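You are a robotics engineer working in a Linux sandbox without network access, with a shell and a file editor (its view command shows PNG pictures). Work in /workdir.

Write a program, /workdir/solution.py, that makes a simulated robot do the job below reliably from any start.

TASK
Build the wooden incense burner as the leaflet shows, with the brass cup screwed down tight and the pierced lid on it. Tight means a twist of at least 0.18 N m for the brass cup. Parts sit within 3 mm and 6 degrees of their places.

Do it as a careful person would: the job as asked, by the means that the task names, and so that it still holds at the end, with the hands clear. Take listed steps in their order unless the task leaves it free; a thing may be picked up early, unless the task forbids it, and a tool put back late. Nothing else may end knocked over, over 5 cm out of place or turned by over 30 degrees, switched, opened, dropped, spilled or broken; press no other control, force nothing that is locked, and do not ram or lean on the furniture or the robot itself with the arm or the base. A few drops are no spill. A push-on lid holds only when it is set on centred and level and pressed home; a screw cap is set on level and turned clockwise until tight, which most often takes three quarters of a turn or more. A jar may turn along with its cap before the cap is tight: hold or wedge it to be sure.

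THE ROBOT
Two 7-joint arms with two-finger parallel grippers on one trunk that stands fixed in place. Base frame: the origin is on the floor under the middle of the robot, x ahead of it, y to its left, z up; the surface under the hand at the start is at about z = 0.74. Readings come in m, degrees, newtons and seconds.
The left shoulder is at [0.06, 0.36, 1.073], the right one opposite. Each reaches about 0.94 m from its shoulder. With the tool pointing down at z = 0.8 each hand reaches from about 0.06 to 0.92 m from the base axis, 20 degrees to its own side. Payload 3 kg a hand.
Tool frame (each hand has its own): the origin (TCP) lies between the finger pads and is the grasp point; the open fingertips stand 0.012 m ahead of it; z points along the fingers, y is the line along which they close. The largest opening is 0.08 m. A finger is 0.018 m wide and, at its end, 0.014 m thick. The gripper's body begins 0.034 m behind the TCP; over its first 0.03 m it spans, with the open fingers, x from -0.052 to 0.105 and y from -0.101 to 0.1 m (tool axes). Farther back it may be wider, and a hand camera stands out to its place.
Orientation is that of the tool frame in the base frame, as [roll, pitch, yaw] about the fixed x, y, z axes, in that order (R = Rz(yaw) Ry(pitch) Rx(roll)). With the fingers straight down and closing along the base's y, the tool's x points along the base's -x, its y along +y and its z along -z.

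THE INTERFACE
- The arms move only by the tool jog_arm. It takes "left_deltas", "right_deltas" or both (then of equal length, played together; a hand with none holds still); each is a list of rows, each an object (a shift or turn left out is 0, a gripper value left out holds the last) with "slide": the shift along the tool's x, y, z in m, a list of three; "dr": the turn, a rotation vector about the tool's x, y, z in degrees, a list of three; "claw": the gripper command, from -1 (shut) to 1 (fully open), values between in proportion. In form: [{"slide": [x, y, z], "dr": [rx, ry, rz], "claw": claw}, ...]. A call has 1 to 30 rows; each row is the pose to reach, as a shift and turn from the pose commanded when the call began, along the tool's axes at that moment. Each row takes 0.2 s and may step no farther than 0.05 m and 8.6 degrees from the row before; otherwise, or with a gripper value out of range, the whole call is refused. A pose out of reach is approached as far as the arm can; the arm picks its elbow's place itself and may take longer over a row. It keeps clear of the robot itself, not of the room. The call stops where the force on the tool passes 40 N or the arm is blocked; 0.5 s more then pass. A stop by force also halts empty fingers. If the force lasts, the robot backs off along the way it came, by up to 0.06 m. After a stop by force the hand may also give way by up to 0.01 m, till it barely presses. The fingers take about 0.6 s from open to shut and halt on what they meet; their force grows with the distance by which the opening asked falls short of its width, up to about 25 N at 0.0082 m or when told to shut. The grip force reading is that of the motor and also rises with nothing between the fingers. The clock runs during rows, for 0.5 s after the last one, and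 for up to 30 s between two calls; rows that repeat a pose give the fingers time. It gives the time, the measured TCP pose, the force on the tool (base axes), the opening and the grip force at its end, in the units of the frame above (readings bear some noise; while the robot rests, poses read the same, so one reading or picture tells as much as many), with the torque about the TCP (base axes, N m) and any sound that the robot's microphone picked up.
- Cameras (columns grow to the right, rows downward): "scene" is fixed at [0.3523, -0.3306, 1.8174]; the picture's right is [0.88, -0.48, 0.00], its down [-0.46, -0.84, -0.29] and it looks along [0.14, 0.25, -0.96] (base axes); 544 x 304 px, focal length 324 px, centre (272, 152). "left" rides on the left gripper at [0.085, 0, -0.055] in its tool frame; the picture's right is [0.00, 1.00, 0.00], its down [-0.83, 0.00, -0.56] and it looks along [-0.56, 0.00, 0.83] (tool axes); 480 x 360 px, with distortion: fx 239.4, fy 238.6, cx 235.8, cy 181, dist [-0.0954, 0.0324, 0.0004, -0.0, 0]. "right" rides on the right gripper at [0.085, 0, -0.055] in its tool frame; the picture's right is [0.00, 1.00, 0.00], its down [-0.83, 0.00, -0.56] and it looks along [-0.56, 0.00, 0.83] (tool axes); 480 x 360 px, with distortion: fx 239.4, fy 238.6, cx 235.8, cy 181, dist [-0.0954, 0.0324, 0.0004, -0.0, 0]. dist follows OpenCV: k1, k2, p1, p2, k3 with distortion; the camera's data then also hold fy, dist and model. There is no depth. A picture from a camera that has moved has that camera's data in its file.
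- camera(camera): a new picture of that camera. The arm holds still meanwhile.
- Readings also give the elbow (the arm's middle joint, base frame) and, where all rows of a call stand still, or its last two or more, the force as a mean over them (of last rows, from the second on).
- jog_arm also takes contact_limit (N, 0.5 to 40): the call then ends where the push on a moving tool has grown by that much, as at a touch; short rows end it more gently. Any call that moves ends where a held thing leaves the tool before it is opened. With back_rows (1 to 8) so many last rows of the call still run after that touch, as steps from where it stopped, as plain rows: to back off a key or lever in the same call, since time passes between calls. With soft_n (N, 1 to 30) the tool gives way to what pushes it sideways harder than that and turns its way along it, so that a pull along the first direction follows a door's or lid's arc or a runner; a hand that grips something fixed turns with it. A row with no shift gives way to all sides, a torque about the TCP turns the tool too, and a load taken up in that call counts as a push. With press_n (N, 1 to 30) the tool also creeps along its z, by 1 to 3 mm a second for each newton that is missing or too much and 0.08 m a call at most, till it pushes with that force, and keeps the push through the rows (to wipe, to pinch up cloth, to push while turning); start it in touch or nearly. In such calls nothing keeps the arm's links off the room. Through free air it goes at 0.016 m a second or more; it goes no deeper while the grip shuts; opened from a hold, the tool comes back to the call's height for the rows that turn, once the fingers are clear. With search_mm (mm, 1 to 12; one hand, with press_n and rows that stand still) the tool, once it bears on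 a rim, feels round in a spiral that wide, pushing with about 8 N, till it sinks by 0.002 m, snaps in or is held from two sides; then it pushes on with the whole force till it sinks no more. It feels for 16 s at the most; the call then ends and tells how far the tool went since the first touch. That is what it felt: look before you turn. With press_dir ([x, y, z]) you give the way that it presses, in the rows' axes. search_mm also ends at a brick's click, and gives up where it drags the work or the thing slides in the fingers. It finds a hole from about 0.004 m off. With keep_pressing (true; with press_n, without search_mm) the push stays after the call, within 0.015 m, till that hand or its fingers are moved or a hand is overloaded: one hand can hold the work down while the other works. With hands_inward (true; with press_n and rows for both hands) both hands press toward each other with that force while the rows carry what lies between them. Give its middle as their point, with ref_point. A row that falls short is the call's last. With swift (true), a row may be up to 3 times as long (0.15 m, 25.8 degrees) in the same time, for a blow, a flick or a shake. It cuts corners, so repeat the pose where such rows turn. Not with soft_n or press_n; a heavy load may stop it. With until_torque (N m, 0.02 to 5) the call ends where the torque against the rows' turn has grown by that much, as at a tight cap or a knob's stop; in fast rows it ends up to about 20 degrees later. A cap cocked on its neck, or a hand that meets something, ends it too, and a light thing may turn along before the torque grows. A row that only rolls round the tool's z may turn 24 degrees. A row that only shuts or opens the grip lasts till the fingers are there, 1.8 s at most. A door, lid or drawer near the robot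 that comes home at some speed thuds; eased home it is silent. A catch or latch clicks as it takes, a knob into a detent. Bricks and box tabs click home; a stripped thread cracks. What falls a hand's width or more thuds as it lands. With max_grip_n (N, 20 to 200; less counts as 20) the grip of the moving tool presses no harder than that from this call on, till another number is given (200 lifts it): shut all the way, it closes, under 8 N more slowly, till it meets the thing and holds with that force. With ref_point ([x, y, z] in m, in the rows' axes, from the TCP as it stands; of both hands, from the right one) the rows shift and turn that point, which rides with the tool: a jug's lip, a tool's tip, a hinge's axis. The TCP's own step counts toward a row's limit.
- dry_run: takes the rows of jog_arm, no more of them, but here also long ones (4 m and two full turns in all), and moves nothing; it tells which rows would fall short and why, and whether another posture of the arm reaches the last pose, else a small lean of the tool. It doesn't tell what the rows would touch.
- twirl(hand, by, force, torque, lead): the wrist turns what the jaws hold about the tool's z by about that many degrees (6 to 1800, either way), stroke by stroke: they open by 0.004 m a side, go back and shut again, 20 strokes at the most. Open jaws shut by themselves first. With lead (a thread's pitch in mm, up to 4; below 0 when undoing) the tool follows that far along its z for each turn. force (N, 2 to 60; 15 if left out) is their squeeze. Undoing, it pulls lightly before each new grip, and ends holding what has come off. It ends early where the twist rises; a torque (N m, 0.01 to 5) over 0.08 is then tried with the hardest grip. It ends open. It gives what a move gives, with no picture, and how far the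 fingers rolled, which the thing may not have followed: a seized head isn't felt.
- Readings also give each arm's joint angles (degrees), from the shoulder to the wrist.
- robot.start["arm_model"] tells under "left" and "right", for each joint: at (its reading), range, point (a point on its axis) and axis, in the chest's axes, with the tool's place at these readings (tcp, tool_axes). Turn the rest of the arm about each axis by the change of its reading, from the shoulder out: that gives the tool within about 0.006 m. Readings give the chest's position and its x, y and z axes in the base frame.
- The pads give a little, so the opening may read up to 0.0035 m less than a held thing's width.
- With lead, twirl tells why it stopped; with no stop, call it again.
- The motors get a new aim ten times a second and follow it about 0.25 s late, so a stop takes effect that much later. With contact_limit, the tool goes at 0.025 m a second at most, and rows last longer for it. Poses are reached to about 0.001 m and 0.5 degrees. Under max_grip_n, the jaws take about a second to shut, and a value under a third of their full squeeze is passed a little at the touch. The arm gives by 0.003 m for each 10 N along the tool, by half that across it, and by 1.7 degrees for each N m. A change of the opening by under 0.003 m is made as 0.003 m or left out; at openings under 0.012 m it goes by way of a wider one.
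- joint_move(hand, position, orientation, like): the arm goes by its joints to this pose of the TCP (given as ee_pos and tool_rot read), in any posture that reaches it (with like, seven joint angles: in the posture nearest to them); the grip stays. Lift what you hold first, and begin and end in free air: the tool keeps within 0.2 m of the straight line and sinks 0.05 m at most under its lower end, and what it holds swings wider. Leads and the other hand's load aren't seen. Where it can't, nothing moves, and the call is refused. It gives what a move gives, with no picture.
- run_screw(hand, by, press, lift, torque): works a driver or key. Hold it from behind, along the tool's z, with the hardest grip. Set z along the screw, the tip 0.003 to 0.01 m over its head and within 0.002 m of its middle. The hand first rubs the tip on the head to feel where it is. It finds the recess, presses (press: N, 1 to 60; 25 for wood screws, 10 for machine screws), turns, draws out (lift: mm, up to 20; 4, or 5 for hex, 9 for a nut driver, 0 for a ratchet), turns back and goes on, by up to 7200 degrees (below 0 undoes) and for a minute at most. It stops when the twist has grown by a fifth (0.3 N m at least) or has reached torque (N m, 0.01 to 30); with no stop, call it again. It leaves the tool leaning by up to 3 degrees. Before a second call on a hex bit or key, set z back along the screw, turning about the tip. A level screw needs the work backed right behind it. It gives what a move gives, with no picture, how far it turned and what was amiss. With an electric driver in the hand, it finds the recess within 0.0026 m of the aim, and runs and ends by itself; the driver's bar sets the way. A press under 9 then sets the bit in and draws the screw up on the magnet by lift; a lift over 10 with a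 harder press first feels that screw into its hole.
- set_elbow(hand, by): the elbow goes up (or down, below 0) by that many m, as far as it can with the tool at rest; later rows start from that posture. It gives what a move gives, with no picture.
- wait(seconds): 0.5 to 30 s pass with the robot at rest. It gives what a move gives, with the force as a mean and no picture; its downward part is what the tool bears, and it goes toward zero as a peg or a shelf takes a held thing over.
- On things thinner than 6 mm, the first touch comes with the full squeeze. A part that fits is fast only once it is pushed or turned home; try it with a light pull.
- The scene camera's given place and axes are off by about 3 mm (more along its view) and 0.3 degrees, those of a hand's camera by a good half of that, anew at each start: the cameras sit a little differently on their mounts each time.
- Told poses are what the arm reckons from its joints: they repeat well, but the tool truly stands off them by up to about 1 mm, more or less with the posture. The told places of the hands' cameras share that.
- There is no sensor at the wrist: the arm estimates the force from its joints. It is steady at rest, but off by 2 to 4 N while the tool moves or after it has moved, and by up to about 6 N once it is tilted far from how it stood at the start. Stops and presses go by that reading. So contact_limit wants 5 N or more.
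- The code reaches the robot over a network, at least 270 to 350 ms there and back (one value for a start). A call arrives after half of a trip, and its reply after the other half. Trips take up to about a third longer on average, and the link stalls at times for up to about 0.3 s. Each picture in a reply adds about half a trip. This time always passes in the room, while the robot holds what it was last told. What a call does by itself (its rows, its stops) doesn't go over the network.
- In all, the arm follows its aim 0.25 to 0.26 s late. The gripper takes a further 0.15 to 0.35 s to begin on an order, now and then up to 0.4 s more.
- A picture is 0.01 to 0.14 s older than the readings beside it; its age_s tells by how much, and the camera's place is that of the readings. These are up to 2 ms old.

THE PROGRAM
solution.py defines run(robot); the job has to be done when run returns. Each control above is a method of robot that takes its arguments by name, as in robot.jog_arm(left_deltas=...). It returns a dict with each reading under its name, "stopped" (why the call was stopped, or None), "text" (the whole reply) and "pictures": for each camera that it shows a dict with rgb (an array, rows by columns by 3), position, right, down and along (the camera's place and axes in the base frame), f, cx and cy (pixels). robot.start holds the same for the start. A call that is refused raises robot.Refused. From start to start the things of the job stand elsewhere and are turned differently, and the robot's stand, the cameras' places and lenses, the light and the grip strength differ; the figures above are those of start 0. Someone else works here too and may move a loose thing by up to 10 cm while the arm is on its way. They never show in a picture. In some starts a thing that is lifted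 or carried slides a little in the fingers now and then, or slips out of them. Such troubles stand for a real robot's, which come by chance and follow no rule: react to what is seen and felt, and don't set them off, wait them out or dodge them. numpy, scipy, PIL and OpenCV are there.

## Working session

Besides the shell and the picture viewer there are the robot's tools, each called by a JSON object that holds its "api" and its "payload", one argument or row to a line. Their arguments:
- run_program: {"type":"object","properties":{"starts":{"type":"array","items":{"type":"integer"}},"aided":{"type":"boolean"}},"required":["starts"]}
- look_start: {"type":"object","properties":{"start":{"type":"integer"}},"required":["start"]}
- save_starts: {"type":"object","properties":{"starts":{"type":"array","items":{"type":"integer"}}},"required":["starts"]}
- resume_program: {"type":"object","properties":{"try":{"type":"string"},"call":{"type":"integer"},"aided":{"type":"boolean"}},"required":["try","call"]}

Start 0 reads:
time_s: 0.0
left_ee_pos: [0.5235, 0.1934, 0.9984]
left_tool_rot: [-180.0, 0.0, 180.0]
left_wrist_force: [0.0, 0.0, 0.0]
left_moment: [0.0, 0.0, 0.0]
left_grip_width: 0.0801
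left_grip_force: 0.0
left_joint angles: [14.7, -4.1, 5.1, 134.8, 0.5, 49.2, 19.4]
left_elbow: [0.116, 0.3379, 1.394]
right_ee_pos: [0.4568, -0.2934, 1.0362]
right_tool_rot: [179.8, 0.0, 179.7]
right_wrist_force: [0.0, 0.0, 0.0]
right_moment: [0.0, 0.0, 0.0]
right_grip_width: 0.0801
right_grip_force: 0.1
right_joint angles: [4.9, -23.1, 4.5, 148.0, 2.3, 55.0, 8.0]
right_elbow: [0.0118, -0.3581, 1.3961]
chest position: [0.0001, 0.0001, 1.073]
chest axes: [[1.0, 0.0004, 0.0], [-0.0004, 1.0, 0.0], [0.0, 0.0, 1.0]]
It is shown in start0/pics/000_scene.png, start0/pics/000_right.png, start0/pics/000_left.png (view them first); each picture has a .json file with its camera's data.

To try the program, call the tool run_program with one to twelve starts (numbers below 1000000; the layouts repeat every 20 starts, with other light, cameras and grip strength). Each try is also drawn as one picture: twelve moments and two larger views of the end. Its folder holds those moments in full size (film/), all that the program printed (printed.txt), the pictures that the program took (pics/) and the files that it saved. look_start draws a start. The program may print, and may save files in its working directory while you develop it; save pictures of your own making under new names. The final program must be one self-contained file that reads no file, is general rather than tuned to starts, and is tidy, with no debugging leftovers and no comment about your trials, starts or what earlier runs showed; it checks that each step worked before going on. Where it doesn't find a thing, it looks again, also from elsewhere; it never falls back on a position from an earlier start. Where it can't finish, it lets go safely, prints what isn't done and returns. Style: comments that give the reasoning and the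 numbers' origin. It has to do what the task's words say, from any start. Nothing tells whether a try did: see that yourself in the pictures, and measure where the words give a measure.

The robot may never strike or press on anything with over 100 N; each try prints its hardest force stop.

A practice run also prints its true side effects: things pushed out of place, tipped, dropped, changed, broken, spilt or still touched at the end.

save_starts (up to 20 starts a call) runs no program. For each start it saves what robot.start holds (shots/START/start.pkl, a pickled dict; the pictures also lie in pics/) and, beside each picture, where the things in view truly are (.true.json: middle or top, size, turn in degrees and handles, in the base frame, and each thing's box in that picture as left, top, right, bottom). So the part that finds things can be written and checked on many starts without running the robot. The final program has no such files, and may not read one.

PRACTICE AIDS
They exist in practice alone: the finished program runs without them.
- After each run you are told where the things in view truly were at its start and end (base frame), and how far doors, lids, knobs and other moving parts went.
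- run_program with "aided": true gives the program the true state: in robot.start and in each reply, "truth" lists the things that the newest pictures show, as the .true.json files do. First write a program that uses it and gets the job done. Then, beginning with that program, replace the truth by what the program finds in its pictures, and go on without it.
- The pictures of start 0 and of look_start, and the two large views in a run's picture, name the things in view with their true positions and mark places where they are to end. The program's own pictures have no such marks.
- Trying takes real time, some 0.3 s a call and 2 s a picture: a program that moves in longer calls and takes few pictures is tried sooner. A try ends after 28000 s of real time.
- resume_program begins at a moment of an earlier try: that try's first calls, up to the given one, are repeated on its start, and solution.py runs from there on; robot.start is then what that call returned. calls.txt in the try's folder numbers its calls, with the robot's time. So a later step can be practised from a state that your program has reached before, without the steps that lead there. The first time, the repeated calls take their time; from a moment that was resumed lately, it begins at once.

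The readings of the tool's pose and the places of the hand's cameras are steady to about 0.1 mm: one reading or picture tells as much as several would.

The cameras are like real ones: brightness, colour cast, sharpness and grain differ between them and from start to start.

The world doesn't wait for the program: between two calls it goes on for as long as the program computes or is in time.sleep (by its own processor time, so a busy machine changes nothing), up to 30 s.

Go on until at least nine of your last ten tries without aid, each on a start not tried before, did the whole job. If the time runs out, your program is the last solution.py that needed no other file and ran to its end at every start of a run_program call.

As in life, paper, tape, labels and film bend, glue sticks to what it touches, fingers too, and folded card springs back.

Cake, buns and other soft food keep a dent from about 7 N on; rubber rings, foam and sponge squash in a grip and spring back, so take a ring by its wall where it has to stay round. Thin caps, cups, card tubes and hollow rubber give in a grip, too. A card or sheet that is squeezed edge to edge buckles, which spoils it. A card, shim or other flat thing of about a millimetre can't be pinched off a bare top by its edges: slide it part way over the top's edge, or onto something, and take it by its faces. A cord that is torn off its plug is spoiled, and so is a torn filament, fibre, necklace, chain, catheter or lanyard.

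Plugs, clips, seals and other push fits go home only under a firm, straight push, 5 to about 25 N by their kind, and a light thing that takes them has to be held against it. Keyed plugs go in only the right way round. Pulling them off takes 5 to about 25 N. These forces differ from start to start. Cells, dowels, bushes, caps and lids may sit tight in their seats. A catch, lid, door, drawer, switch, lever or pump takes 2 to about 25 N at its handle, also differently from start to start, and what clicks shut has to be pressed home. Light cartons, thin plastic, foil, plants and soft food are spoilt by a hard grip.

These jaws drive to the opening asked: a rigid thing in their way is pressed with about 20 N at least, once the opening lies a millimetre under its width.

```bash
cd /workdir; ls -laR . | head -50; cat start0/pics/*.json; nproc; python3 -c "import cv2,scipy,numpy;print(cv2.__version__,scipy.__version__,numpy.__version__)"
```

```text
.:
total 16
drwxr-xr-x  4 agent agent 4096 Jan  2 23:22 .
drwxr-xr-x 22 root  root  4096 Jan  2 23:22 ..
drwxr-xr-x  2 agent agent 4096 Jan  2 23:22 pics
drwxr-xr-x  3 agent agent 4096 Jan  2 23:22 start0

./pics:
total 8
drwxr-xr-x 2 agent agent 4096 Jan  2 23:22 .
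drwxr-xr-x 4 agent agent 4096 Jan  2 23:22 ..

./start0:
total 12
drwxr-xr-x 3 agent agent 4096 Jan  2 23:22 .
drwxr-xr-x 4 agent agent 4096 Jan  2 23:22 ..
drwxr-xr-x 2 agent agent 4096 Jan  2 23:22 pics

./start0/pics:
total 744
drwxr-xr-x 2 agent agent   4096 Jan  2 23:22 .
drwxr-xr-x 3 agent agent   4096 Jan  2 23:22 ..
-rw-r--r-- 1 agent agent    270 Jan  1  1970 000_left.json
-rw-r--r-- 1 agent agent 246888 Jan  1  1970 000_left.png
-rw-r--r-- 1 agent agent    272 Jan  1  1970 000_right.json
-rw-r--r-- 1 agent agent 205362 Jan  1  1970 000_right.png
-rw-r--r-- 1 agent agent    198 Jan  1  1970 000_scene.json
-rw-r--r-- 1 agent agent 280529 Jan  1  1970 000_scene.png
{"position": [0.4396, 0.1933, 1.0533], "right": [-0.0017, 1.0, 0.0008], "down": [0.8274, 0.001, 0.5617], "along": [0.5617, 0.0015, -0.8274], "f": 239.4, "cx": 235.8, "cy": 181.0, "fy": 238.6, "dist": [-0.0954, 0.0324, 0.0004, -0.0, 0], "model": "radial", "age_s": 0.035}{"position": [0.3713, -0.2931, 1.0909], "right": [0.0043, 1.0, 0.0037], "down": [0.8276, -0.0057, 0.5613], "along": [0.5613, 0.0006, -0.8276], "f": 239.4, "cx": 235.8, "cy": 181.0, "fy": 238.6, "dist": [-0.0954, 0.0324, 0.0004, -0.0, 0], "model": "radial", "age_s": 0.039}{"position": [0.3523, -0.3306, 1.8174], "right": [0.8798, -0.4753, 0.0], "down": [-0.4552, -0.8425, -0.2883], "along": [0.137, 0.2536, -0.9575], "f": 324.0, "cx": 272.0, "cy": 152.0, "age_s": 0.054}2
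4.12.0 1.16.1 2.3.5
```

View /workdir/start0/pics/000_scene.png

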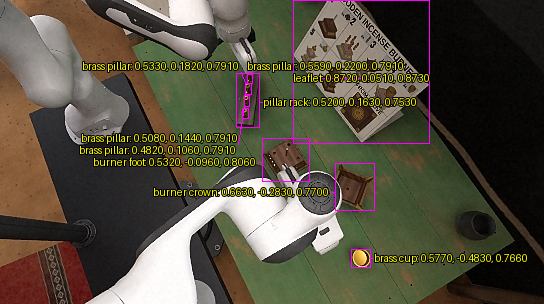

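View /workdir/start0/pics/000_right.png

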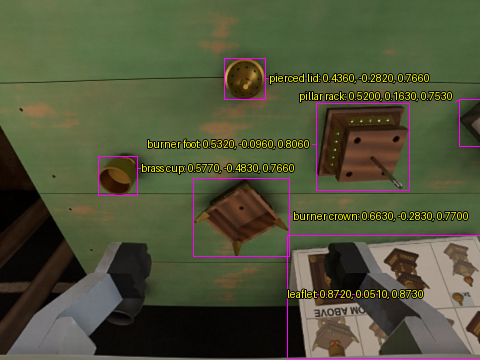

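View /workdir/start0/pics/000_left.png

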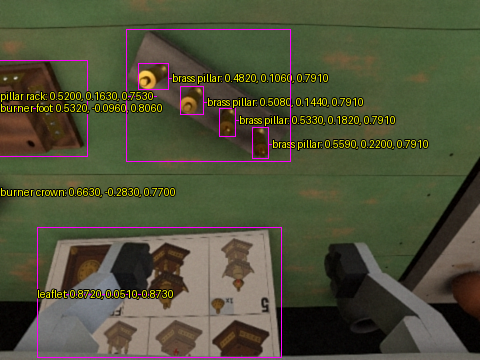

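{"api": "save_starts", "payload": {
  "starts": [0,1,2,3,4,5,6,7,8,9,10,11,12,13,14,15,16,17,18,19]
}}

```text
shots/0: start.pkl, pics/000_scene.true.json, pics/000_right.true.json, pics/000_left.true.json
shots/1: start.pkl, pics/000_scene.true.json, pics/000_right.true.json, pics/000_left.true.json
shots/2: start.pkl, pics/000_scene.true.json, pics/000_right.true.json, pics/000_left.true.json
shots/3: start.pkl, pics/000_scene.true.json, pics/000_right.true.json, pics/000_left.true.json
shots/4: start.pkl, pics/000_scene.true.json, pics/000_right.true.json, pics/000_left.true.json
shots/5: start.pkl, pics/000_scene.true.json, pics/000_right.true.json, pics/000_left.true.json
shots/6: start.pkl, pics/000_scene.true.json, pics/000_right.true.json, pics/000_left.true.json
shots/7: start.pkl, pics/000_scene.true.json, pics/000_right.true.json, pics/000_left.true.json
shots/8: start.pkl, pics/000_scene.true.json, pics/000_right.true.json, pics/000_left.true.json
shots/9: start.pkl, pics/000_scene.true.json, pics/000_right.true.json, pics/000_left.true.json
shots/10: start.pkl, pics/000_scene.true.json, pics/000_right.true.json, pics/000_left.true.json
shots/11: start.pkl, pics/000_scene.true.json, pics/000_right.true.json, pics/000_left.true.json
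shots/12: start.pkl, pics/000_scene.true.json, pics/000_right.true.json, pics/000_left.true.json
shots/13: start.pkl, pics/000_scene.true.json, pics/000_right.true.json, pics/000_left.true.json
shots/14: start.pkl, pics/000_scene.true.json, pics/000_right.true.json, pics/000_left.true.json
shots/15: start.pkl, pics/000_scene.true.json, pics/000_right.true.json, pics/000_left.true.json
shots/16: start.pkl, pics/000_scene.true.json, pics/000_right.true.json, pics/000_left.true.json
shots/17: start.pkl, pics/000_scene.true.json, pics/000_right.true.json, pics/000_left.true.json
shots/18: start.pkl, pics/000_scene.true.json, pics/000_right.true.json, pics/000_left.true.json
shots/19: start.pkl, pics/000_scene.true.json, pics/000_right.true.json, pics/000_left.true.json
```

```bash
cd /workdir; ls shots/0/pics; cat shots/0/pics/000_scene.true.json; echo; cat shots/0/pics/000_right.true.json; python3 -c "
import pickle
d=pickle.load(open('shots/0/start.pkl','rb'))
for k,v in d.items():
    if k!='pictures': print(k,':',v)
for k,v in d['pictures'].items(): print(k,{a:(b if a!='rgb' else b.shape) for a,b in v.items()})
"
```

```text
000_left.json
000_left.png
000_left.true.json
000_right.json
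000_right.png
000_right.true.json
000_scene.json
000_scene.png
000_scene.true.json
{"time_s": 0.0, "things": [{"name": "burner foot", "centre": [0.532, -0.096, 0.806], "size": [0.116, 0.116, 0.131], "yaw": 93.0, "tilt": 0, "foot_top_z": [0.74, 0.871], "box": [262, 138, 309, 181]}, {"name": "brass pillar", "centre": [0.559, 0.22, 0.791], "size": [0.017, 0.017, 0.07], "yaw": -124.0, "tilt": 0, "foot_top_z": [0.756, 0.826], "box": [247, 74, 252, 83]}, {"name": "brass pillar", "centre": [0.533, 0.182, 0.791], "size": [0.017, 0.017, 0.07], "yaw": -124.0, "tilt": 0, "foot_top_z": [0.756, 0.826], "box": [245, 83, 251, 94]}, {"name": "brass pillar", "centre": [0.508, 0.144, 0.791], "size": [0.017, 0.017, 0.07], "yaw": -124.0, "tilt": 0, "foot_top_z": [0.756, 0.826], "box": [244, 95, 249, 106]}, {"name": "brass pillar", "centre": [0.482, 0.106, 0.791], "size": [0.017, 0.017, 0.07], "yaw": -124.0, "tilt": 0, "foot_top_z": [0.756, 0.826], "box": [242, 108, 248, 118]}, {"name": "burner crown", "centre": [0.663, -0.283, 0.77], "size": [0.116, 0.116, 0.061], "yaw": -142.0, "tilt": 0, "foot_top_z": [0.74, 0.801], "box": [335, 163, 374, 210]}, {"name": "pierced lid", "centre": [0.436, -0.282, 0.766], "size": [0.054, 0.054, 0.053], "yaw": -97.0, "tilt": 0, "foot_top_z": [0.74, 0.793]}, {"name": "brass cup", "centre": [0.577, -0.483, 0.766], "size": [0.052, 0.052, 0.052], "yaw": 106.0, "tilt": 0, "foot_top_z": [0.74, 0.792], "box": [351, 249, 370, 267]}, {"name": "pillar rack", "centre": [0.52, 0.163, 0.753], "size": [0.2, 0.06, 0.026], "yaw": -124.0, "tilt": 0, "foot_top_z": [0.74, 0.766], "box": [236, 73, 259, 127]}, {"name": "leaflet", "centre": [0.872, 0.051, 0.873], "size": [0.42, 0.193, 0.265], "yaw": -85.0, "tilt": 0, "foot_top_z": [0.74, 1.005], "box": [293, 0, 429, 143]}]}
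{"time_s": 0.0, "things": [{"name": "burner foot", "centre": [0.532, -0.096, 0.806], "size": [0.116, 0.116, 0.131], "yaw": 93.0, "tilt": 0, "foot_top_z": [0.74, 0.871], "box": [316, 103, 409, 190]}, {"name": "brass pillar", "centre": [0.559, 0.22, 0.791], "size": [0.017, 0.017, 0.07], "yaw": -124.0, "tilt": 0, "foot_top_z": [0.756, 0.826]}, {"name": "brass pillar", "centre": [0.533, 0.182, 0.791], "size": [0.017, 0.017, 0.07], "yaw": -124.0, "tilt": 0, "foot_top_z": [0.756, 0.826]}, {"name": "brass pillar", "centre": [0.508, 0.144, 0.791], "size": [0.017, 0.017, 0.07], "yaw": -124.0, "tilt": 0, "foot_top_z": [0.756, 0.826]}, {"name": "brass pillar", "centre": [0.482, 0.106, 0.791], "size": [0.017, 0.017, 0.07], "yaw": -124.0, "tilt": 0, "foot_top_z": [0.756, 0.826]}, {"name": "burner crown", "centre": [0.663, -0.283, 0.77], "size": [0.116, 0.116, 0.061], "yaw": -142.0, "tilt": 0, "foot_top_z": [0.74, 0.801], "box": [193, 178, 289, 256]}, {"name": "pierced lid", "centre": [0.436, -0.282, 0.766], "size": [0.054, 0.054, 0.053], "yaw": -97.0, "tilt": 0, "foot_top_z": [0.74, 0.793], "box": [224, 58, 265, 99]}, {"name": "brass cup", "centre": [0.577, -0.483, 0.766], "size": [0.052, 0.052, 0.052], "yaw": 106.0, "tilt": 0, "foot_top_z": [0.74, 0.792], "box": [98, 156, 137, 195]}, {"name": "pillar rack", "centre": [0.52, 0.163, 0.753], "size": [0.2, 0.06, 0.026], "yaw": -124.0, "tilt": 0, "foot_top_z": [0.74, 0.766], "box": [459, 99, 483, 146]}, {"name": "leaflet", "centre": [0.872, 0.051, 0.873], "size": [0.42, 0.193, 0.265], "yaw": -85.0, "tilt": 0, "foot_top_z": [0.74, 1.005], "box": [287, 235, 484, 358]}]}stopped : None
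text : time_s: 0.0
left_ee_pos: [0.5235, 0.1934, 0.9984]
left_tool_rot: [-180.0, 0.0, 180.0]
left_wrist_force: [0.0, 0.0, 0.0]
left_moment: [0.0, 0.0, 0.0]
left_grip_width: 0.0801
left_grip_force: 0.0
left_joint angles: [14.7, -4.1, 5.1, 134.8, 0.5, 49.2, 19.4]
left_elbow: [0.116, 0.3379, 1.394]
right_ee_pos: [0.4568, -0.2934, 1.0362]
right_tool_rot: [179.8, 0.0, 179.7]
right_wrist_force: [0.0, 0.0, 0.0]
right_moment: [0.0, 0.0, 0.0]
right_grip_width: 0.0801
right_grip_force: 0.1
right_joint angles: [4.9, -23.1, 4.5, 148.0, 2.3, 55.0, 8.0]
right_elbow: [0.0118, -0.3581, 1.3961]
chest position: [0.0001, 0.0001, 1.073]
chest axes: [[1.0, 0.0004, 0.0], [-0.0004, 1.0, 0.0], [0.0, 0.0, 1.0]]
time_s : 0.0
left_ee_pos : [0.5235, 0.1934, 0.9984]
left_tool_rot : [-180.0, 0.0, 180.0]
left_wrist_force : [0.0, 0.0, 0.0]
left_moment : [0.0, 0.0, 0.0]
left_grip_width : 0.0801
left_grip_force : 0.0
left_joint angles : [14.7, -4.1, 5.1, 134.8, 0.5, 49.2, 19.4]
left_elbow : [0.116, 0.3379, 1.394]
right_ee_pos : [0.4568, -0.2934, 1.0362]
right_tool_rot : [179.8, 0.0, 179.7]
right_wrist_force : [0.0, 0.0, 0.0]
right_moment : [0.0, 0.0, 0.0]
right_grip_width : 0.0801
right_grip_force : 0.1
right_joint angles : [4.9, -23.1, 4.5, 148.0, 2.3, 55.0, 8.0]
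right_elbow : [0.0118, -0.3581, 1.3961]
chest position : [0.0001, 0.0001, 1.073]
chest axes : [[1.0, 0.0004, 0.0], [-0.0004, 1.0, 0.0], [0.0, 0.0, 1.0]]
arm_model : {'left': {'at': [14.68, -4.06, 5.08, 134.85, 0.47, 49.17, 19.44], 'range': [[-164.0, 164.0], [-99.0, 99.0], [-164.0, 164.0], [6.0, 174.0], [-164.0, 164.0], [-33.0, 179.0], [-209.0, 119.0]], 'point': [[0.06, 0.36, 0.0], [0.06, 0.36, 0.0], [0.0384, 0.3657, 0.3152], [0.1158, 0.3378, 0.321], [0.4405, 0.2226, 0.1325], [0.4405, 0.2226, 0.1325], [0.5236, 0.1933, 0.0256]], 'axis': [[0.0, 0.0, -1.0], [0.2534, 0.9674, 0.0], [0.0685, -0.0179, -0.9975], [0.3378, 0.9412, 0.0063], [-0.7138, 0.2518, 0.6535], [0.3327, 0.943, 0.0], [-0.0004, 0.0001, 1.0]], 'slides': [False, False, False, False, False, False, False], 'tcp': [0.5236, 0.1932, -0.0744], 'tool_axes': [[-1.0, 0.0, -0.0004], [0.0, 1.0, -0.0001], [0.0004, -0.0001, -1.0]]}, 'right': {'at': [4.87, -23.08, 4.46, 148.05, 2.32, 54.98, 7.98], 'range': [[-164.0, 164.0], [-99.0, 99.0], [-164.0, 164.0], [6.0, 174.0], [-164.0, 164.0], [-33.0, 179.0], [-209.0, 119.0]], 'point': [[0.06, -0.36, 0.0], [0.06, -0.36, 0.0], [-0.0634, -0.3705, 0.2907], [0.0114, -0.3577, 0.3229], [0.3695, -0.3059, 0.1702], [0.3695, -0.3059, 0.1702], [0.4567, -0.2939, 0.0632]], 'axis': [[0.0, 0.0, 1.0], [-0.0848, 0.9964, 0.0], [-0.3906, -0.0333, 0.92], [-0.1558, 0.9873, -0.0305], [0.8116, 0.1104, -0.5737], [-0.1329, 0.9911, 0.0027], [-0.0002, 0.0027, -1.0]], 'slides': [False, False, False, False, False, False, False], 'tcp': [0.4567, -0.2937, -0.0368], 'tool_axes': [[-1.0, 0.006, 0.0002], [0.006, 1.0, 0.0027], [-0.0002, 0.0027, -1.0]]}}
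scene {'position': array([ 0.3523, -0.3306,  1.8174]), 'right': array([ 0.8798, -0.4753,  0.    ]), 'down': array([-0.4552, -0.8425, -0.2883]), 'along': array([ 0.137 ,  0.2536, -0.9575]), 'f': 324.0, 'cx': 272.0, 'cy': 152.0, 'age_s': 0.054, 'rgb': (304, 544, 3)}
right {'position': array([ 0.3713, -0.2931,  1.0909]), 'right': array([0.0043, 1.    , 0.0037]), 'down': array([ 0.8276, -0.0057,  0.5613]), 'along': array([ 5.613e-01,  6.000e-04, -8.276e-01]), 'f': 239.4, 'cx': 235.8, 'cy': 181.0, 'fy': 238.6, 'dist': array([-0.0954,  0.0324,  0.0004, -0.    ,  0.    ]), 'model': 'radial', 'age_s': 0.039, 'rgb': (360, 480, 3)}
left {'position': array([0.4396, 0.1933, 1.0533]), 'right': array([-1.7e-03,  1.0e+00,  8.0e-04]), 'down': array([0.8274, 0.001 , 0.5617]), 'along': array([ 0.5617,  0.0015, -0.8274]), 'f': 239.4, 'cx': 235.8, 'cy': 181.0, 'fy': 238.6, 'dist': array([-0.0954,  0.0324,  0.0004, -0.    ,  0.    ]), 'model': 'radial', 'age_s': 0.035, 'rgb': (360, 480, 3)}
```

```bash
cd /workdir; mkdir -p v; python3 -c "
import pickle,numpy as np,cv2
for cam in ['scene']:
  ims=[]
  for s in range(20):
    d=pickle.load(open(f'shots/{s}/start.pkl','rb'))
    im=d['pictures'][cam]['rgb'][:,:,::-1].copy()
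    cv2.putText(im,str(s),(5,20),0,0.7,(0,255,255),2)
    ims.append(im)
  for h in range(2):
    ii=ims[h*10:h*10+10]+[ims[0]*0]*2
    cv2.imwrite(f'v/{cam}{h}.png',np.vstack([np.hstack(ii[i*3:i*3+3]) for i in range(4)]))
"
```

```text
(no output)
```

View /workdir/v/scene0.png

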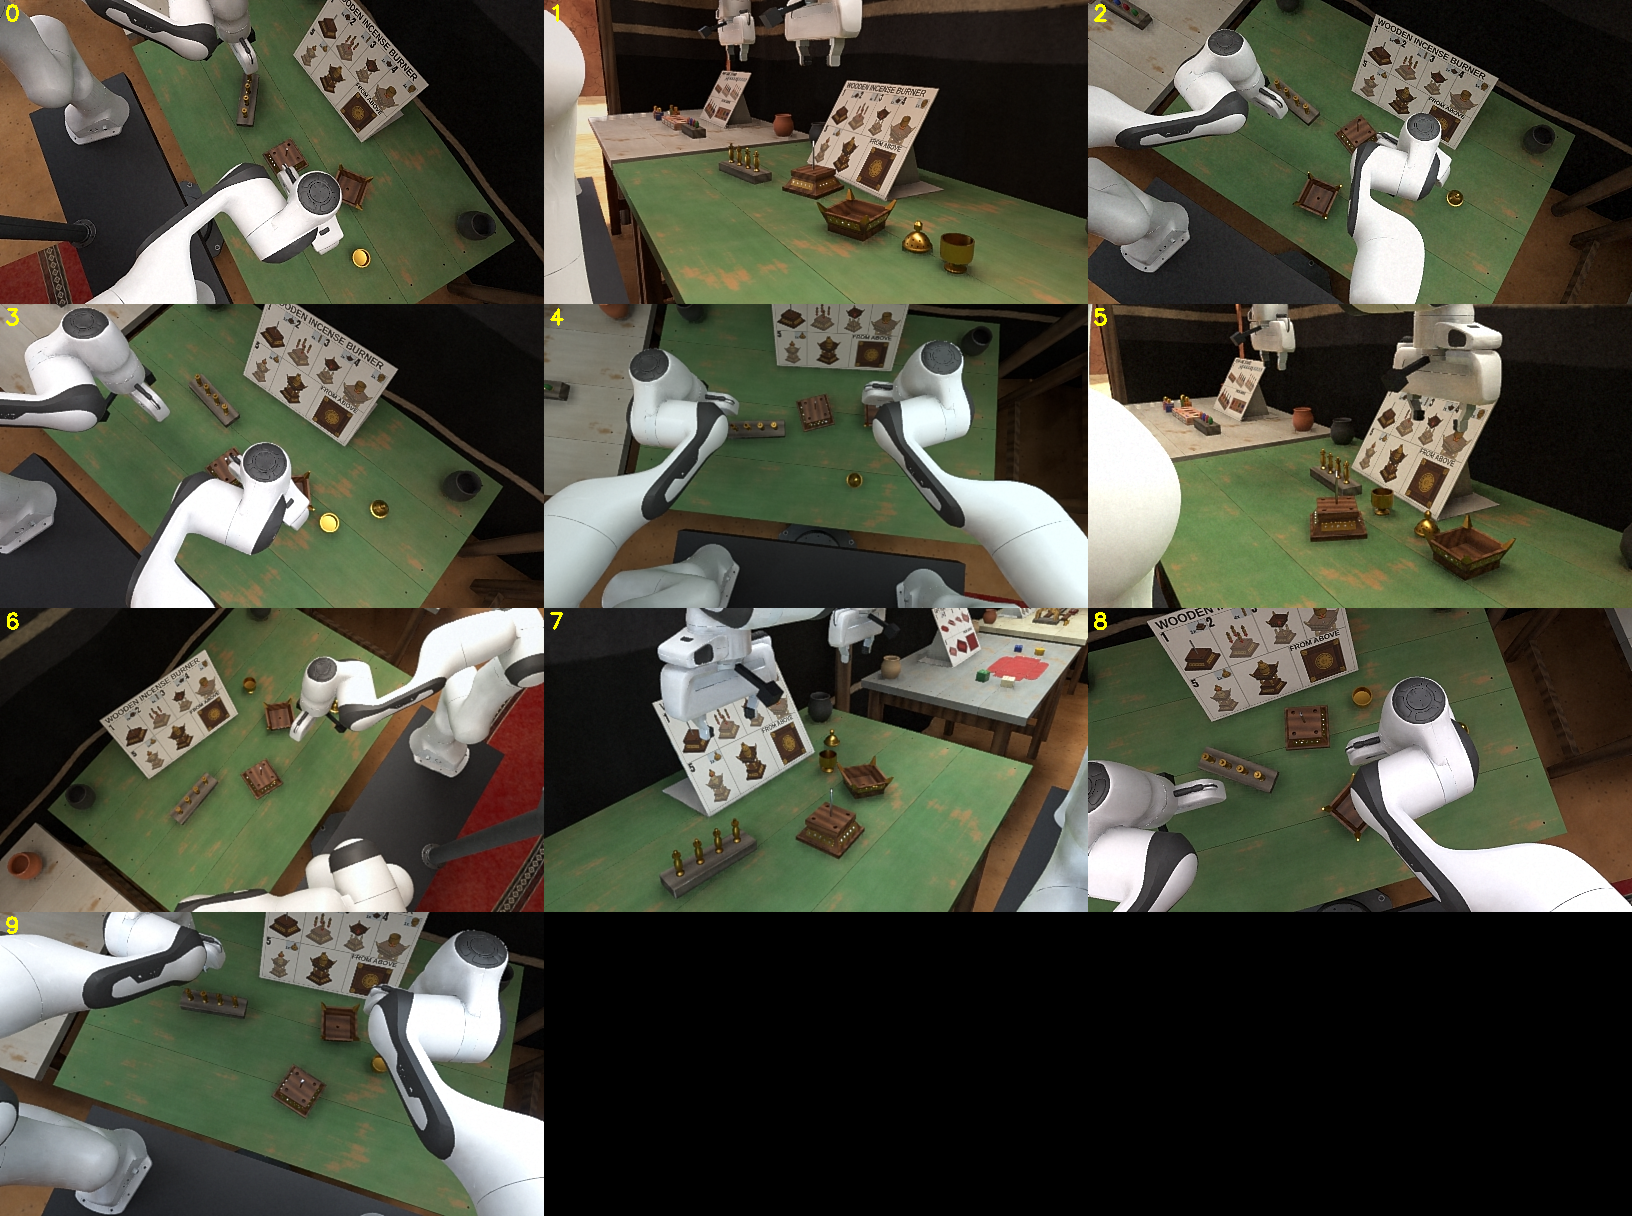

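View /workdir/v/scene1.png

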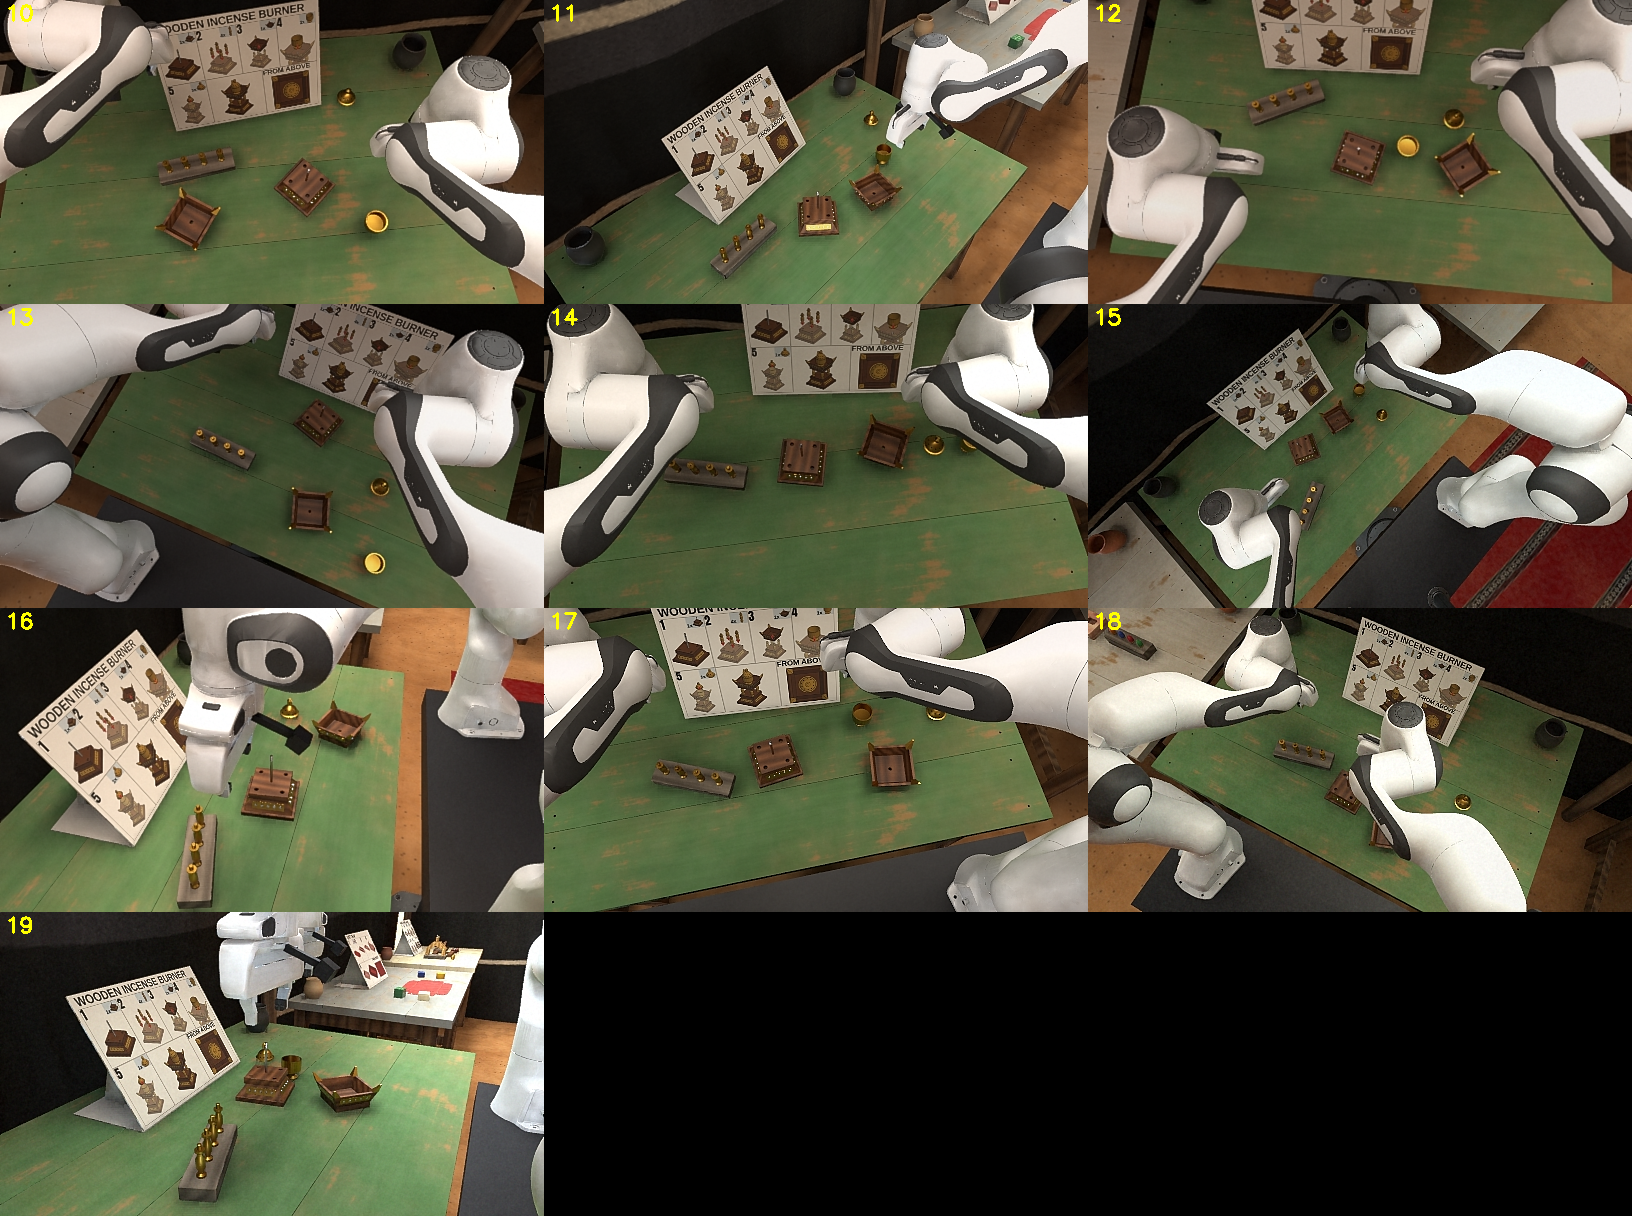

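```bash
cd /workdir; cat > lay.py <<'E'
import json,pickle,numpy as np
def truth(s):
    T={}
    for c in ['scene','left','right']:
        for t in json.load(open(f'shots/{s}/pics/000_{c}.true.json'))['things']:
            T[(t['name'],tuple(t['centre']))]=t
    return list(T.values())
if __name__=='__main__':
  sizes=set()
  for s in range(20):
    d=pickle.load(open(f'shots/{s}/start.pkl','rb'))
    print(s,'L',d['left_ee_pos'],'R',d['right_ee_pos'],d['chest position'])
    o=[]
    for t in sorted(truth(s),key=lambda t:t['name']):
        sizes.add((t['name'],tuple(t['size']),tuple(t['foot_top_z']),t['tilt']))
        if t['name']=='brass pillar': continue
        o.append(f"{t['name'].split()[-1]} {t['centre'][0]:.2f},{t['centre'][1]:.2f} {t['yaw']:.0f}")
    print('   ',' | '.join(o))
  for s in sorted(sizes): print(s)
E
python3 lay.py; python3 -c "import matplotlib; print(matplotlib.__version__)"; pip list 2>/dev/null | head -50
```

```text
0 L [0.5235, 0.1934, 0.9984] R [0.4568, -0.2934, 1.0362] [0.0001, 0.0001, 1.073]
    cup 0.58,-0.48 106 | crown 0.66,-0.28 -142 | foot 0.53,-0.10 93 | leaflet 0.87,0.05 -85 | lid 0.44,-0.28 -97 | rack 0.52,0.16 -124
1 L [0.5708, 0.3618, 1.082] R [0.5172, -0.1856, 1.0774] [-0.0002, -0.0001, 1.073]
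    cup 0.64,-0.42 -58 | crown 0.59,-0.21 -70 | foot 0.65,0.06 19 | lid 0.64,-0.34 -69 | rack 0.55,0.28 -80
2 L [0.47, 0.2099, 1.0697] R [0.5502, -0.2191, 1.0107] [0.0001, 0.0001, 1.0729]
    cup 0.64,-0.24 -143 | crown 0.39,-0.01 9 | foot 0.64,0.00 160 | leaflet 0.87,-0.09 -90 | lid 0.63,-0.38 -83 | rack 0.63,0.26 -99
3 L [0.4808, 0.1893, 1.0242] R [0.5054, -0.1969, 0.9961] [-0.0, 0.0, 1.0731]
    cup 0.60,-0.35 -167 | crown 0.60,-0.21 45 | foot 0.53,-0.02 80 | lid 0.74,-0.43 -55 | rack 0.67,0.19 -97
4 L [0.5271, 0.3559, 1.0205] R [0.5872, -0.1507, 1.0424] [0.0, -0.0001, 1.0728]
    cup 0.65,-0.32 -40 | crown 0.65,-0.15 97 | foot 0.63,0.07 21 | leaflet 0.90,0.03 -87 | lid 0.40,-0.09 109 | rack 0.54,0.27 -82
5 L [0.5571, 0.4057, 1.0627] R [0.5731, -0.1964, 1.0142] [0.0001, -0.0, 1.073]
    cup 0.65,0.04 94 | crown 0.64,-0.22 86 | foot 0.52,0.03 152 | lid 0.66,-0.10 96 | rack 0.66,0.26 -94
6 L [0.2983, 0.7057, 1.0102] R [0.4092, -0.0353, 1.0768] [0.0, -0.0, 1.0729]
    cup 0.75,-0.15 -170 | crown 0.58,-0.11 136 | foot 0.49,0.13 159 | lid 0.43,-0.28 33
7 L [0.5845, 0.2613, 1.0971] R [0.6507, -0.2279, 1.0871] [-0.0001, -0.0001, 1.073]
    cup 0.71,-0.19 121 | crown 0.57,-0.17 145 | foot 0.53,0.04 3 | leaflet 0.90,-0.04 -91 | lid 0.79,-0.33 12 | rack 0.68,0.28 -98
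8 L [0.5044, 0.1513, 1.0073] R [0.5056, -0.2817, 1.0027] [0.0, 0.0001, 1.073]
    cup 0.71,-0.27 -131 | crown 0.43,-0.17 124 | foot 0.68,-0.10 79 | lid 0.56,-0.49 -58 | rack 0.61,0.09 -125
9 L [0.5401, 0.2914, 1.0175] R [0.5023, -0.2285, 1.0871] [0.0, 0.0002, 1.0732]
    cup 0.52,-0.26 -77 | crown 0.61,-0.11 -75 | foot 0.38,-0.06 -105 | leaflet 0.81,-0.03 -85 | lid 0.62,-0.36 155 | rack 0.56,0.27 -82
10 L [0.671, 0.1954, 1.1034] R [0.4853, -0.3581, 1.0082] [0.0001, -0.0001, 1.0731]
    cup 0.40,-0.32 -20 | crown 0.45,0.14 57 | foot 0.52,-0.16 -48 | leaflet 0.84,-0.02 -84 | lid 0.78,-0.32 156 | rack 0.60,0.12 -82
11 L [0.3526, 0.6623, 1.0109] R [0.5232, -0.1893, 0.9987] [-0.0001, 0.0001, 1.0731]
    cup 0.65,-0.27 -17 | crown 0.57,-0.13 -102 | foot 0.64,0.05 -43 | lid 0.80,-0.40 -174
12 L [0.4503, 0.3462, 1.0007] R [0.6346, -0.204, 1.0801] [-0.0002, -0.0, 1.0728]
    cup 0.56,-0.04 -89 | crown 0.53,-0.19 127 | foot 0.53,0.08 76 | lid 0.66,-0.16 169 | rack 0.66,0.28 -64
13 L [0.645, 0.2555, 1.0456] R [0.5493, -0.1929, 1.0922] [0.0001, -0.0002, 1.0729]
    cup 0.28,-0.30 -46 | crown 0.35,-0.09 108 | foot 0.63,-0.01 71 | leaflet 0.82,-0.04 -91 | lid 0.50,-0.26 -55 | rack 0.43,0.23 -93
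14 L [0.6193, 0.2556, 1.0736] R [0.628, -0.2881, 1.0005] [0.0001, -0.0, 1.0731]
    cup 0.61,-0.41 11 | crown 0.63,-0.20 -117 | foot 0.62,0.01 -13 | pot 0.94,-0.52 -90 | leaflet 0.90,-0.09 -96 | lid 0.62,-0.33 6 | rack 0.62,0.26 -103
15 L [0.5338, 0.1565, 0.9979] R [0.5696, -0.3998, 1.1009] [-0.0002, -0.0, 1.0728]
    cup 0.67,-0.41 -67 | crown 0.65,-0.25 -103 | foot 0.66,-0.05 155 | lid 0.52,-0.41 -146 | rack 0.47,0.10 -65
16 L [0.5034, 0.2997, 1.0249] R [0.6009, -0.1595, 1.0004] [-0.0, 0.0001, 1.0729]
    cup 0.68,-0.24 -13 | crown 0.39,-0.19 70 | foot 0.51,0.09 -174 | leaflet 0.84,0.08 -88 | lid 0.54,-0.25 -97 | rack 0.60,0.29 -72
17 L [0.5096, 0.3291, 1.0668] R [0.5023, -0.1535, 1.0474] [0.0, 0.0, 1.073]
    cup 0.53,-0.17 -162 | crown 0.38,-0.21 172 | foot 0.46,0.07 98 | leaflet 0.71,0.07 -94 | lid 0.52,-0.38 14 | rack 0.45,0.28 -113
18 L [0.4816, 0.3214, 1.0417] R [0.4079, -0.0474, 1.0574] [0.0001, 0.0002, 1.0729]
    cup 0.59,-0.00 48 | crown 0.34,-0.09 -161 | foot 0.41,0.09 -2 | lid 0.55,-0.25 -105 | rack 0.45,0.29 -78
19 L [0.4799, 0.0688, 1.0225] R [0.5888, -0.3012, 1.0119] [-0.0, -0.0, 1.0731]
    cup 0.60,-0.30 120 | crown 0.43,-0.22 46 | foot 0.62,-0.18 -78 | leaflet 0.86,-0.10 -86 | lid 0.73,-0.38 21 | rack 0.57,0.12 -68
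('brass cup', (0.052, 0.052, 0.052), (0.74, 0.792), 0)
('brass pillar', (0.017, 0.017, 0.07), (0.756, 0.826), 0)
('burner crown', (0.116, 0.116, 0.061), (0.74, 0.801), 0)
('burner foot', (0.116, 0.116, 0.131), (0.74, 0.871), 0)
('clay pot', (0.092, 0.09, 0.091), (0.74, 0.831), 0)
('leaflet', (0.42, 0.193, 0.265), (0.74, 1.005), 0)
('pierced lid', (0.054, 0.054, 0.053), (0.74, 0.793), 0)
('pillar rack', (0.2, 0.06, 0.026), (0.74, 0.766), 0)Traceback (most recent call last):
  File "<string>", line 1, in <module>
    import matplotlib; print(matplotlib.__version__)
    ^^^^^^^^^^^^^^^^^
ModuleNotFoundError: No module named 'matplotlib'
```

{"api": "look_start", "payload": {
  "start": 16
}}

```text
time_s: 0.0
left_ee_pos: [0.5034, 0.2997, 1.0249]
left_tool_rot: [180.0, 0.0, 180.0]
left_wrist_force: [0.0, 0.0, 0.0]
left_moment: [0.0, 0.0, 0.0]
left_grip_width: 0.0801
left_grip_force: 0.1
left_joint angles: [3.0, -13.9, 4.7, 141.3, 1.4, 52.7, 6.7]
left_elbow: [0.0629, 0.353, 1.4]
right_ee_pos: [0.6009, -0.1595, 1.0004]
right_tool_rot: [180.0, 0.0, -180.0]
right_wrist_force: [0.0, 0.0, 0.0]
right_moment: [0.0, 0.0, 0.0]
right_grip_width: 0.0801
right_grip_force: 0.1
right_joint angles: [15.1, 9.3, 5.4, 117.6, -1.1, 53.2, 21.1]
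right_elbow: [0.1849, -0.3181, 1.3717]
chest position: [-0.0, 0.0001, 1.0729]
chest axes: [[1.0, 0.0, 0.0], [0.0, 1.0, 0.0], [0.0, 0.0, 1.0]]
pictures: runs/002_start16/pics/000_scene.png, runs/002_start16/pics/000_right.png, runs/002_start16/pics/000_left.png
```

```bash
cd /workdir; python3 -c "
import pickle,numpy as np,cv2
ims=[]
for s,c in [(1,'right'),(5,'right'),(7,'left'),(8,'left'),(14,'right'),(16,'right'),(17,'right'),(19,'left'),(3,'right')]:
    d=pickle.load(open(f'shots/{s}/start.pkl','rb'))
    im=d['pictures'][c]['rgb'][::-1,::-1,::-1].copy()
    cv2.putText(im,str(s),(5,20),0,0.7,(0,255,255),2)
    ims.append(im)
cv2.imwrite(f'v/h.png',np.vstack([np.hstack(ims[i*3:i*3+3]) for i in range(3)]))
for s in range(20):
    d=pickle.load(open(f'shots/{s}/start.pkl','rb'))
    print(s,[(c,d['pictures'][c]['f'],d['pictures'][c]['cx'],d['pictures'][c]['rgb'].shape,d['pictures'][c].get('dist')) for c in ['left','scene']])
    from scipy.spatial.transform import Rotation as R
    for h in ['left','right']:
        Rm=R.from_euler('xyz',d[h+'_tool_rot'],degrees=True).as_matrix(); p=d['pictures'][h]
        print('     ',np.round(Rm.T@(p['position']-d[h+'_ee_pos']),4),np.round(Rm.T@p['along'],3),end='')
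    print()
"
```

```text
0 [('left', 239.4, 235.8, (360, 480, 3), array([-0.0954,  0.0324,  0.0004, -0.    ,  0.    ])), ('scene', 324.0, 272.0, (304, 544, 3), None)]
      [ 0.0839 -0.0001 -0.0549] [-0.562  0.002  0.827]      [ 0.0855  0.     -0.0547] [-0.561  0.001  0.828]
1 [('left', 239.4, 235.8, (360, 480, 3), array([-0.0954,  0.0324,  0.0004, -0.    ,  0.    ])), ('scene', 417.6, 272.0, (304, 544, 3), None)]
      [ 0.0841  0.     -0.0548] [-0.564 -0.     0.826]      [ 0.0856  0.     -0.0546] [-0.563  0.001  0.826]
2 [('left', 239.4, 235.8, (360, 480, 3), array([-0.0954,  0.0324,  0.0004, -0.    ,  0.    ])), ('scene', 417.6, 272.0, (304, 544, 3), None)]
      [ 0.0839 -0.0001 -0.0545] [-0.562  0.002  0.827]      [ 0.0853  0.     -0.0546] [-0.562  0.002  0.827]
3 [('left', 239.4, 235.8, (360, 480, 3), array([-0.0954,  0.0324,  0.0004, -0.    ,  0.    ])), ('scene', 352.9, 272.0, (304, 544, 3), None)]
      [ 0.0838 -0.0002 -0.0545] [-0.563 -0.     0.826]      [ 0.0852 -0.0001 -0.0548] [-0.564 -0.     0.826]
4 [('left', 239.4, 235.8, (360, 480, 3), array([-0.0954,  0.0324,  0.0004, -0.    ,  0.    ])), ('scene', 306.5, 272.0, (304, 544, 3), None)]
      [ 0.084  -0.     -0.0545] [-0.564 -0.     0.826]      [ 0.0862 -0.0004 -0.0544] [-0.564  0.001  0.826]
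5 [('left', 239.4, 235.8, (360, 480, 3), array([-0.0954,  0.0324,  0.0004, -0.    ,  0.    ])), ('scene', 417.6, 272.0, (304, 544, 3), None)]
      [ 0.0842 -0.0002 -0.0548] [-0.562  0.001  0.828]      [ 0.0854 -0.0001 -0.0547] [-0.563  0.     0.827]
6 [('left', 239.4, 235.8, (360, 480, 3), array([-0.0954,  0.0324,  0.0004, -0.    ,  0.    ])), ('scene', 417.6, 272.0, (304, 544, 3), None)]
      [ 0.0841 -0.0002 -0.0546] [-0.563 -0.001  0.826]      [ 0.0855  0.0001 -0.0549] [-0.564 -0.     0.826]
7 [('left', 239.4, 235.8, (360, 480, 3), array([-0.0954,  0.0324,  0.0004, -0.    ,  0.    ])), ('scene', 417.6, 272.0, (304, 544, 3), None)]
      [ 0.084  -0.0001 -0.0545] [-0.561  0.001  0.828]      [ 0.0854  0.0001 -0.0546] [-0.561  0.002  0.828]
8 [('left', 239.4, 235.8, (360, 480, 3), array([-0.0954,  0.0324,  0.0004, -0.    ,  0.    ])), ('scene', 398.6, 272.0, (304, 544, 3), None)]
      [ 0.0839 -0.0002 -0.0548] [-0.562 -0.     0.827]      [ 0.0855  0.0002 -0.055 ] [-0.562 -0.     0.827]
9 [('left', 239.4, 235.8, (360, 480, 3), array([-0.0954,  0.0324,  0.0004, -0.    ,  0.    ])), ('scene', 372.7, 272.0, (304, 544, 3), None)]
      [ 0.0838 -0.0002 -0.0547] [-0.563  0.     0.826]      [ 0.0853 -0.0001 -0.0546] [-0.563  0.     0.826]
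10 [('left', 239.4, 235.8, (360, 480, 3), array([-0.0954,  0.0324,  0.0004, -0.    ,  0.    ])), ('scene', 393.9, 272.0, (304, 544, 3), None)]
      [ 0.0841 -0.0002 -0.0548] [-0.561  0.001  0.828]      [ 0.0855  0.0002 -0.0547] [-0.561 -0.     0.828]
11 [('left', 239.4, 235.8, (360, 480, 3), array([-0.0954,  0.0324,  0.0004, -0.    ,  0.    ])), ('scene', 417.6, 272.0, (304, 544, 3), None)]
      [ 0.084  -0.0003 -0.0548] [-0.562 -0.001  0.827]      [ 0.0855 -0.0001 -0.0549] [-0.562 -0.001  0.827]
12 [('left', 239.4, 235.8, (360, 480, 3), array([-0.0954,  0.0324,  0.0004, -0.    ,  0.    ])), ('scene', 390.1, 272.0, (304, 544, 3), None)]
      [ 0.0838 -0.     -0.0549] [-0.562  0.     0.827]      [ 0.0861 -0.0001 -0.0548] [-0.562 -0.     0.828]
13 [('left', 239.4, 235.8, (360, 480, 3), array([-0.0954,  0.0324,  0.0004, -0.    ,  0.    ])), ('scene', 337.0, 272.0, (304, 544, 3), None)]
      [ 0.0839  0.0002 -0.0545] [-0.562  0.001  0.827]      [ 0.0852  0.0001 -0.0549] [-0.56  -0.     0.828]
14 [('left', 239.4, 235.8, (360, 480, 3), array([-0.0954,  0.0324,  0.0004, -0.    ,  0.    ])), ('scene', 417.6, 272.0, (304, 544, 3), None)]
      [ 0.0837 -0.0004 -0.0548] [-0.563  0.     0.827]      [ 0.0856 -0.0001 -0.0549] [-0.562  0.     0.827]
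15 [('left', 239.4, 235.8, (360, 480, 3), array([-0.0954,  0.0324,  0.0004, -0.    ,  0.    ])), ('scene', 236.3, 272.0, (304, 544, 3), None)]
      [ 0.0836 -0.0003 -0.0547] [-0.563  0.     0.827]      [ 0.0858  0.     -0.0547] [-0.563  0.     0.826]
16 [('left', 239.4, 235.8, (360, 480, 3), array([-0.0954,  0.0324,  0.0004, -0.    ,  0.    ])), ('scene', 417.6, 272.0, (304, 544, 3), None)]
      [ 0.0841 -0.0001 -0.055 ] [-0.562 -0.001  0.827]      [ 0.0855  0.0001 -0.0549] [-0.563 -0.001  0.826]
17 [('left', 239.4, 235.8, (360, 480, 3), array([-0.0954,  0.0324,  0.0004, -0.    ,  0.    ])), ('scene', 417.6, 272.0, (304, 544, 3), None)]
      [ 0.0839 -0.0003 -0.0546] [-0.563  0.001  0.826]      [ 0.0855  0.0002 -0.055 ] [-0.563  0.001  0.826]
18 [('left', 239.4, 235.8, (360, 480, 3), array([-0.0954,  0.0324,  0.0004, -0.    ,  0.    ])), ('scene', 417.6, 272.0, (304, 544, 3), None)]
      [ 0.0842 -0.0002 -0.0546] [-0.562 -0.001  0.827]      [ 0.0855 -0.0002 -0.0544] [-0.562 -0.001  0.827]
19 [('left', 239.4, 235.8, (360, 480, 3), array([-0.0954,  0.0324,  0.0004, -0.    ,  0.    ])), ('scene', 417.6, 272.0, (304, 544, 3), None)]
      [ 0.084  -0.0001 -0.0548] [-0.564 -0.001  0.826]      [ 0.0854 -0.0002 -0.0544] [-0.563 -0.     0.826]
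```

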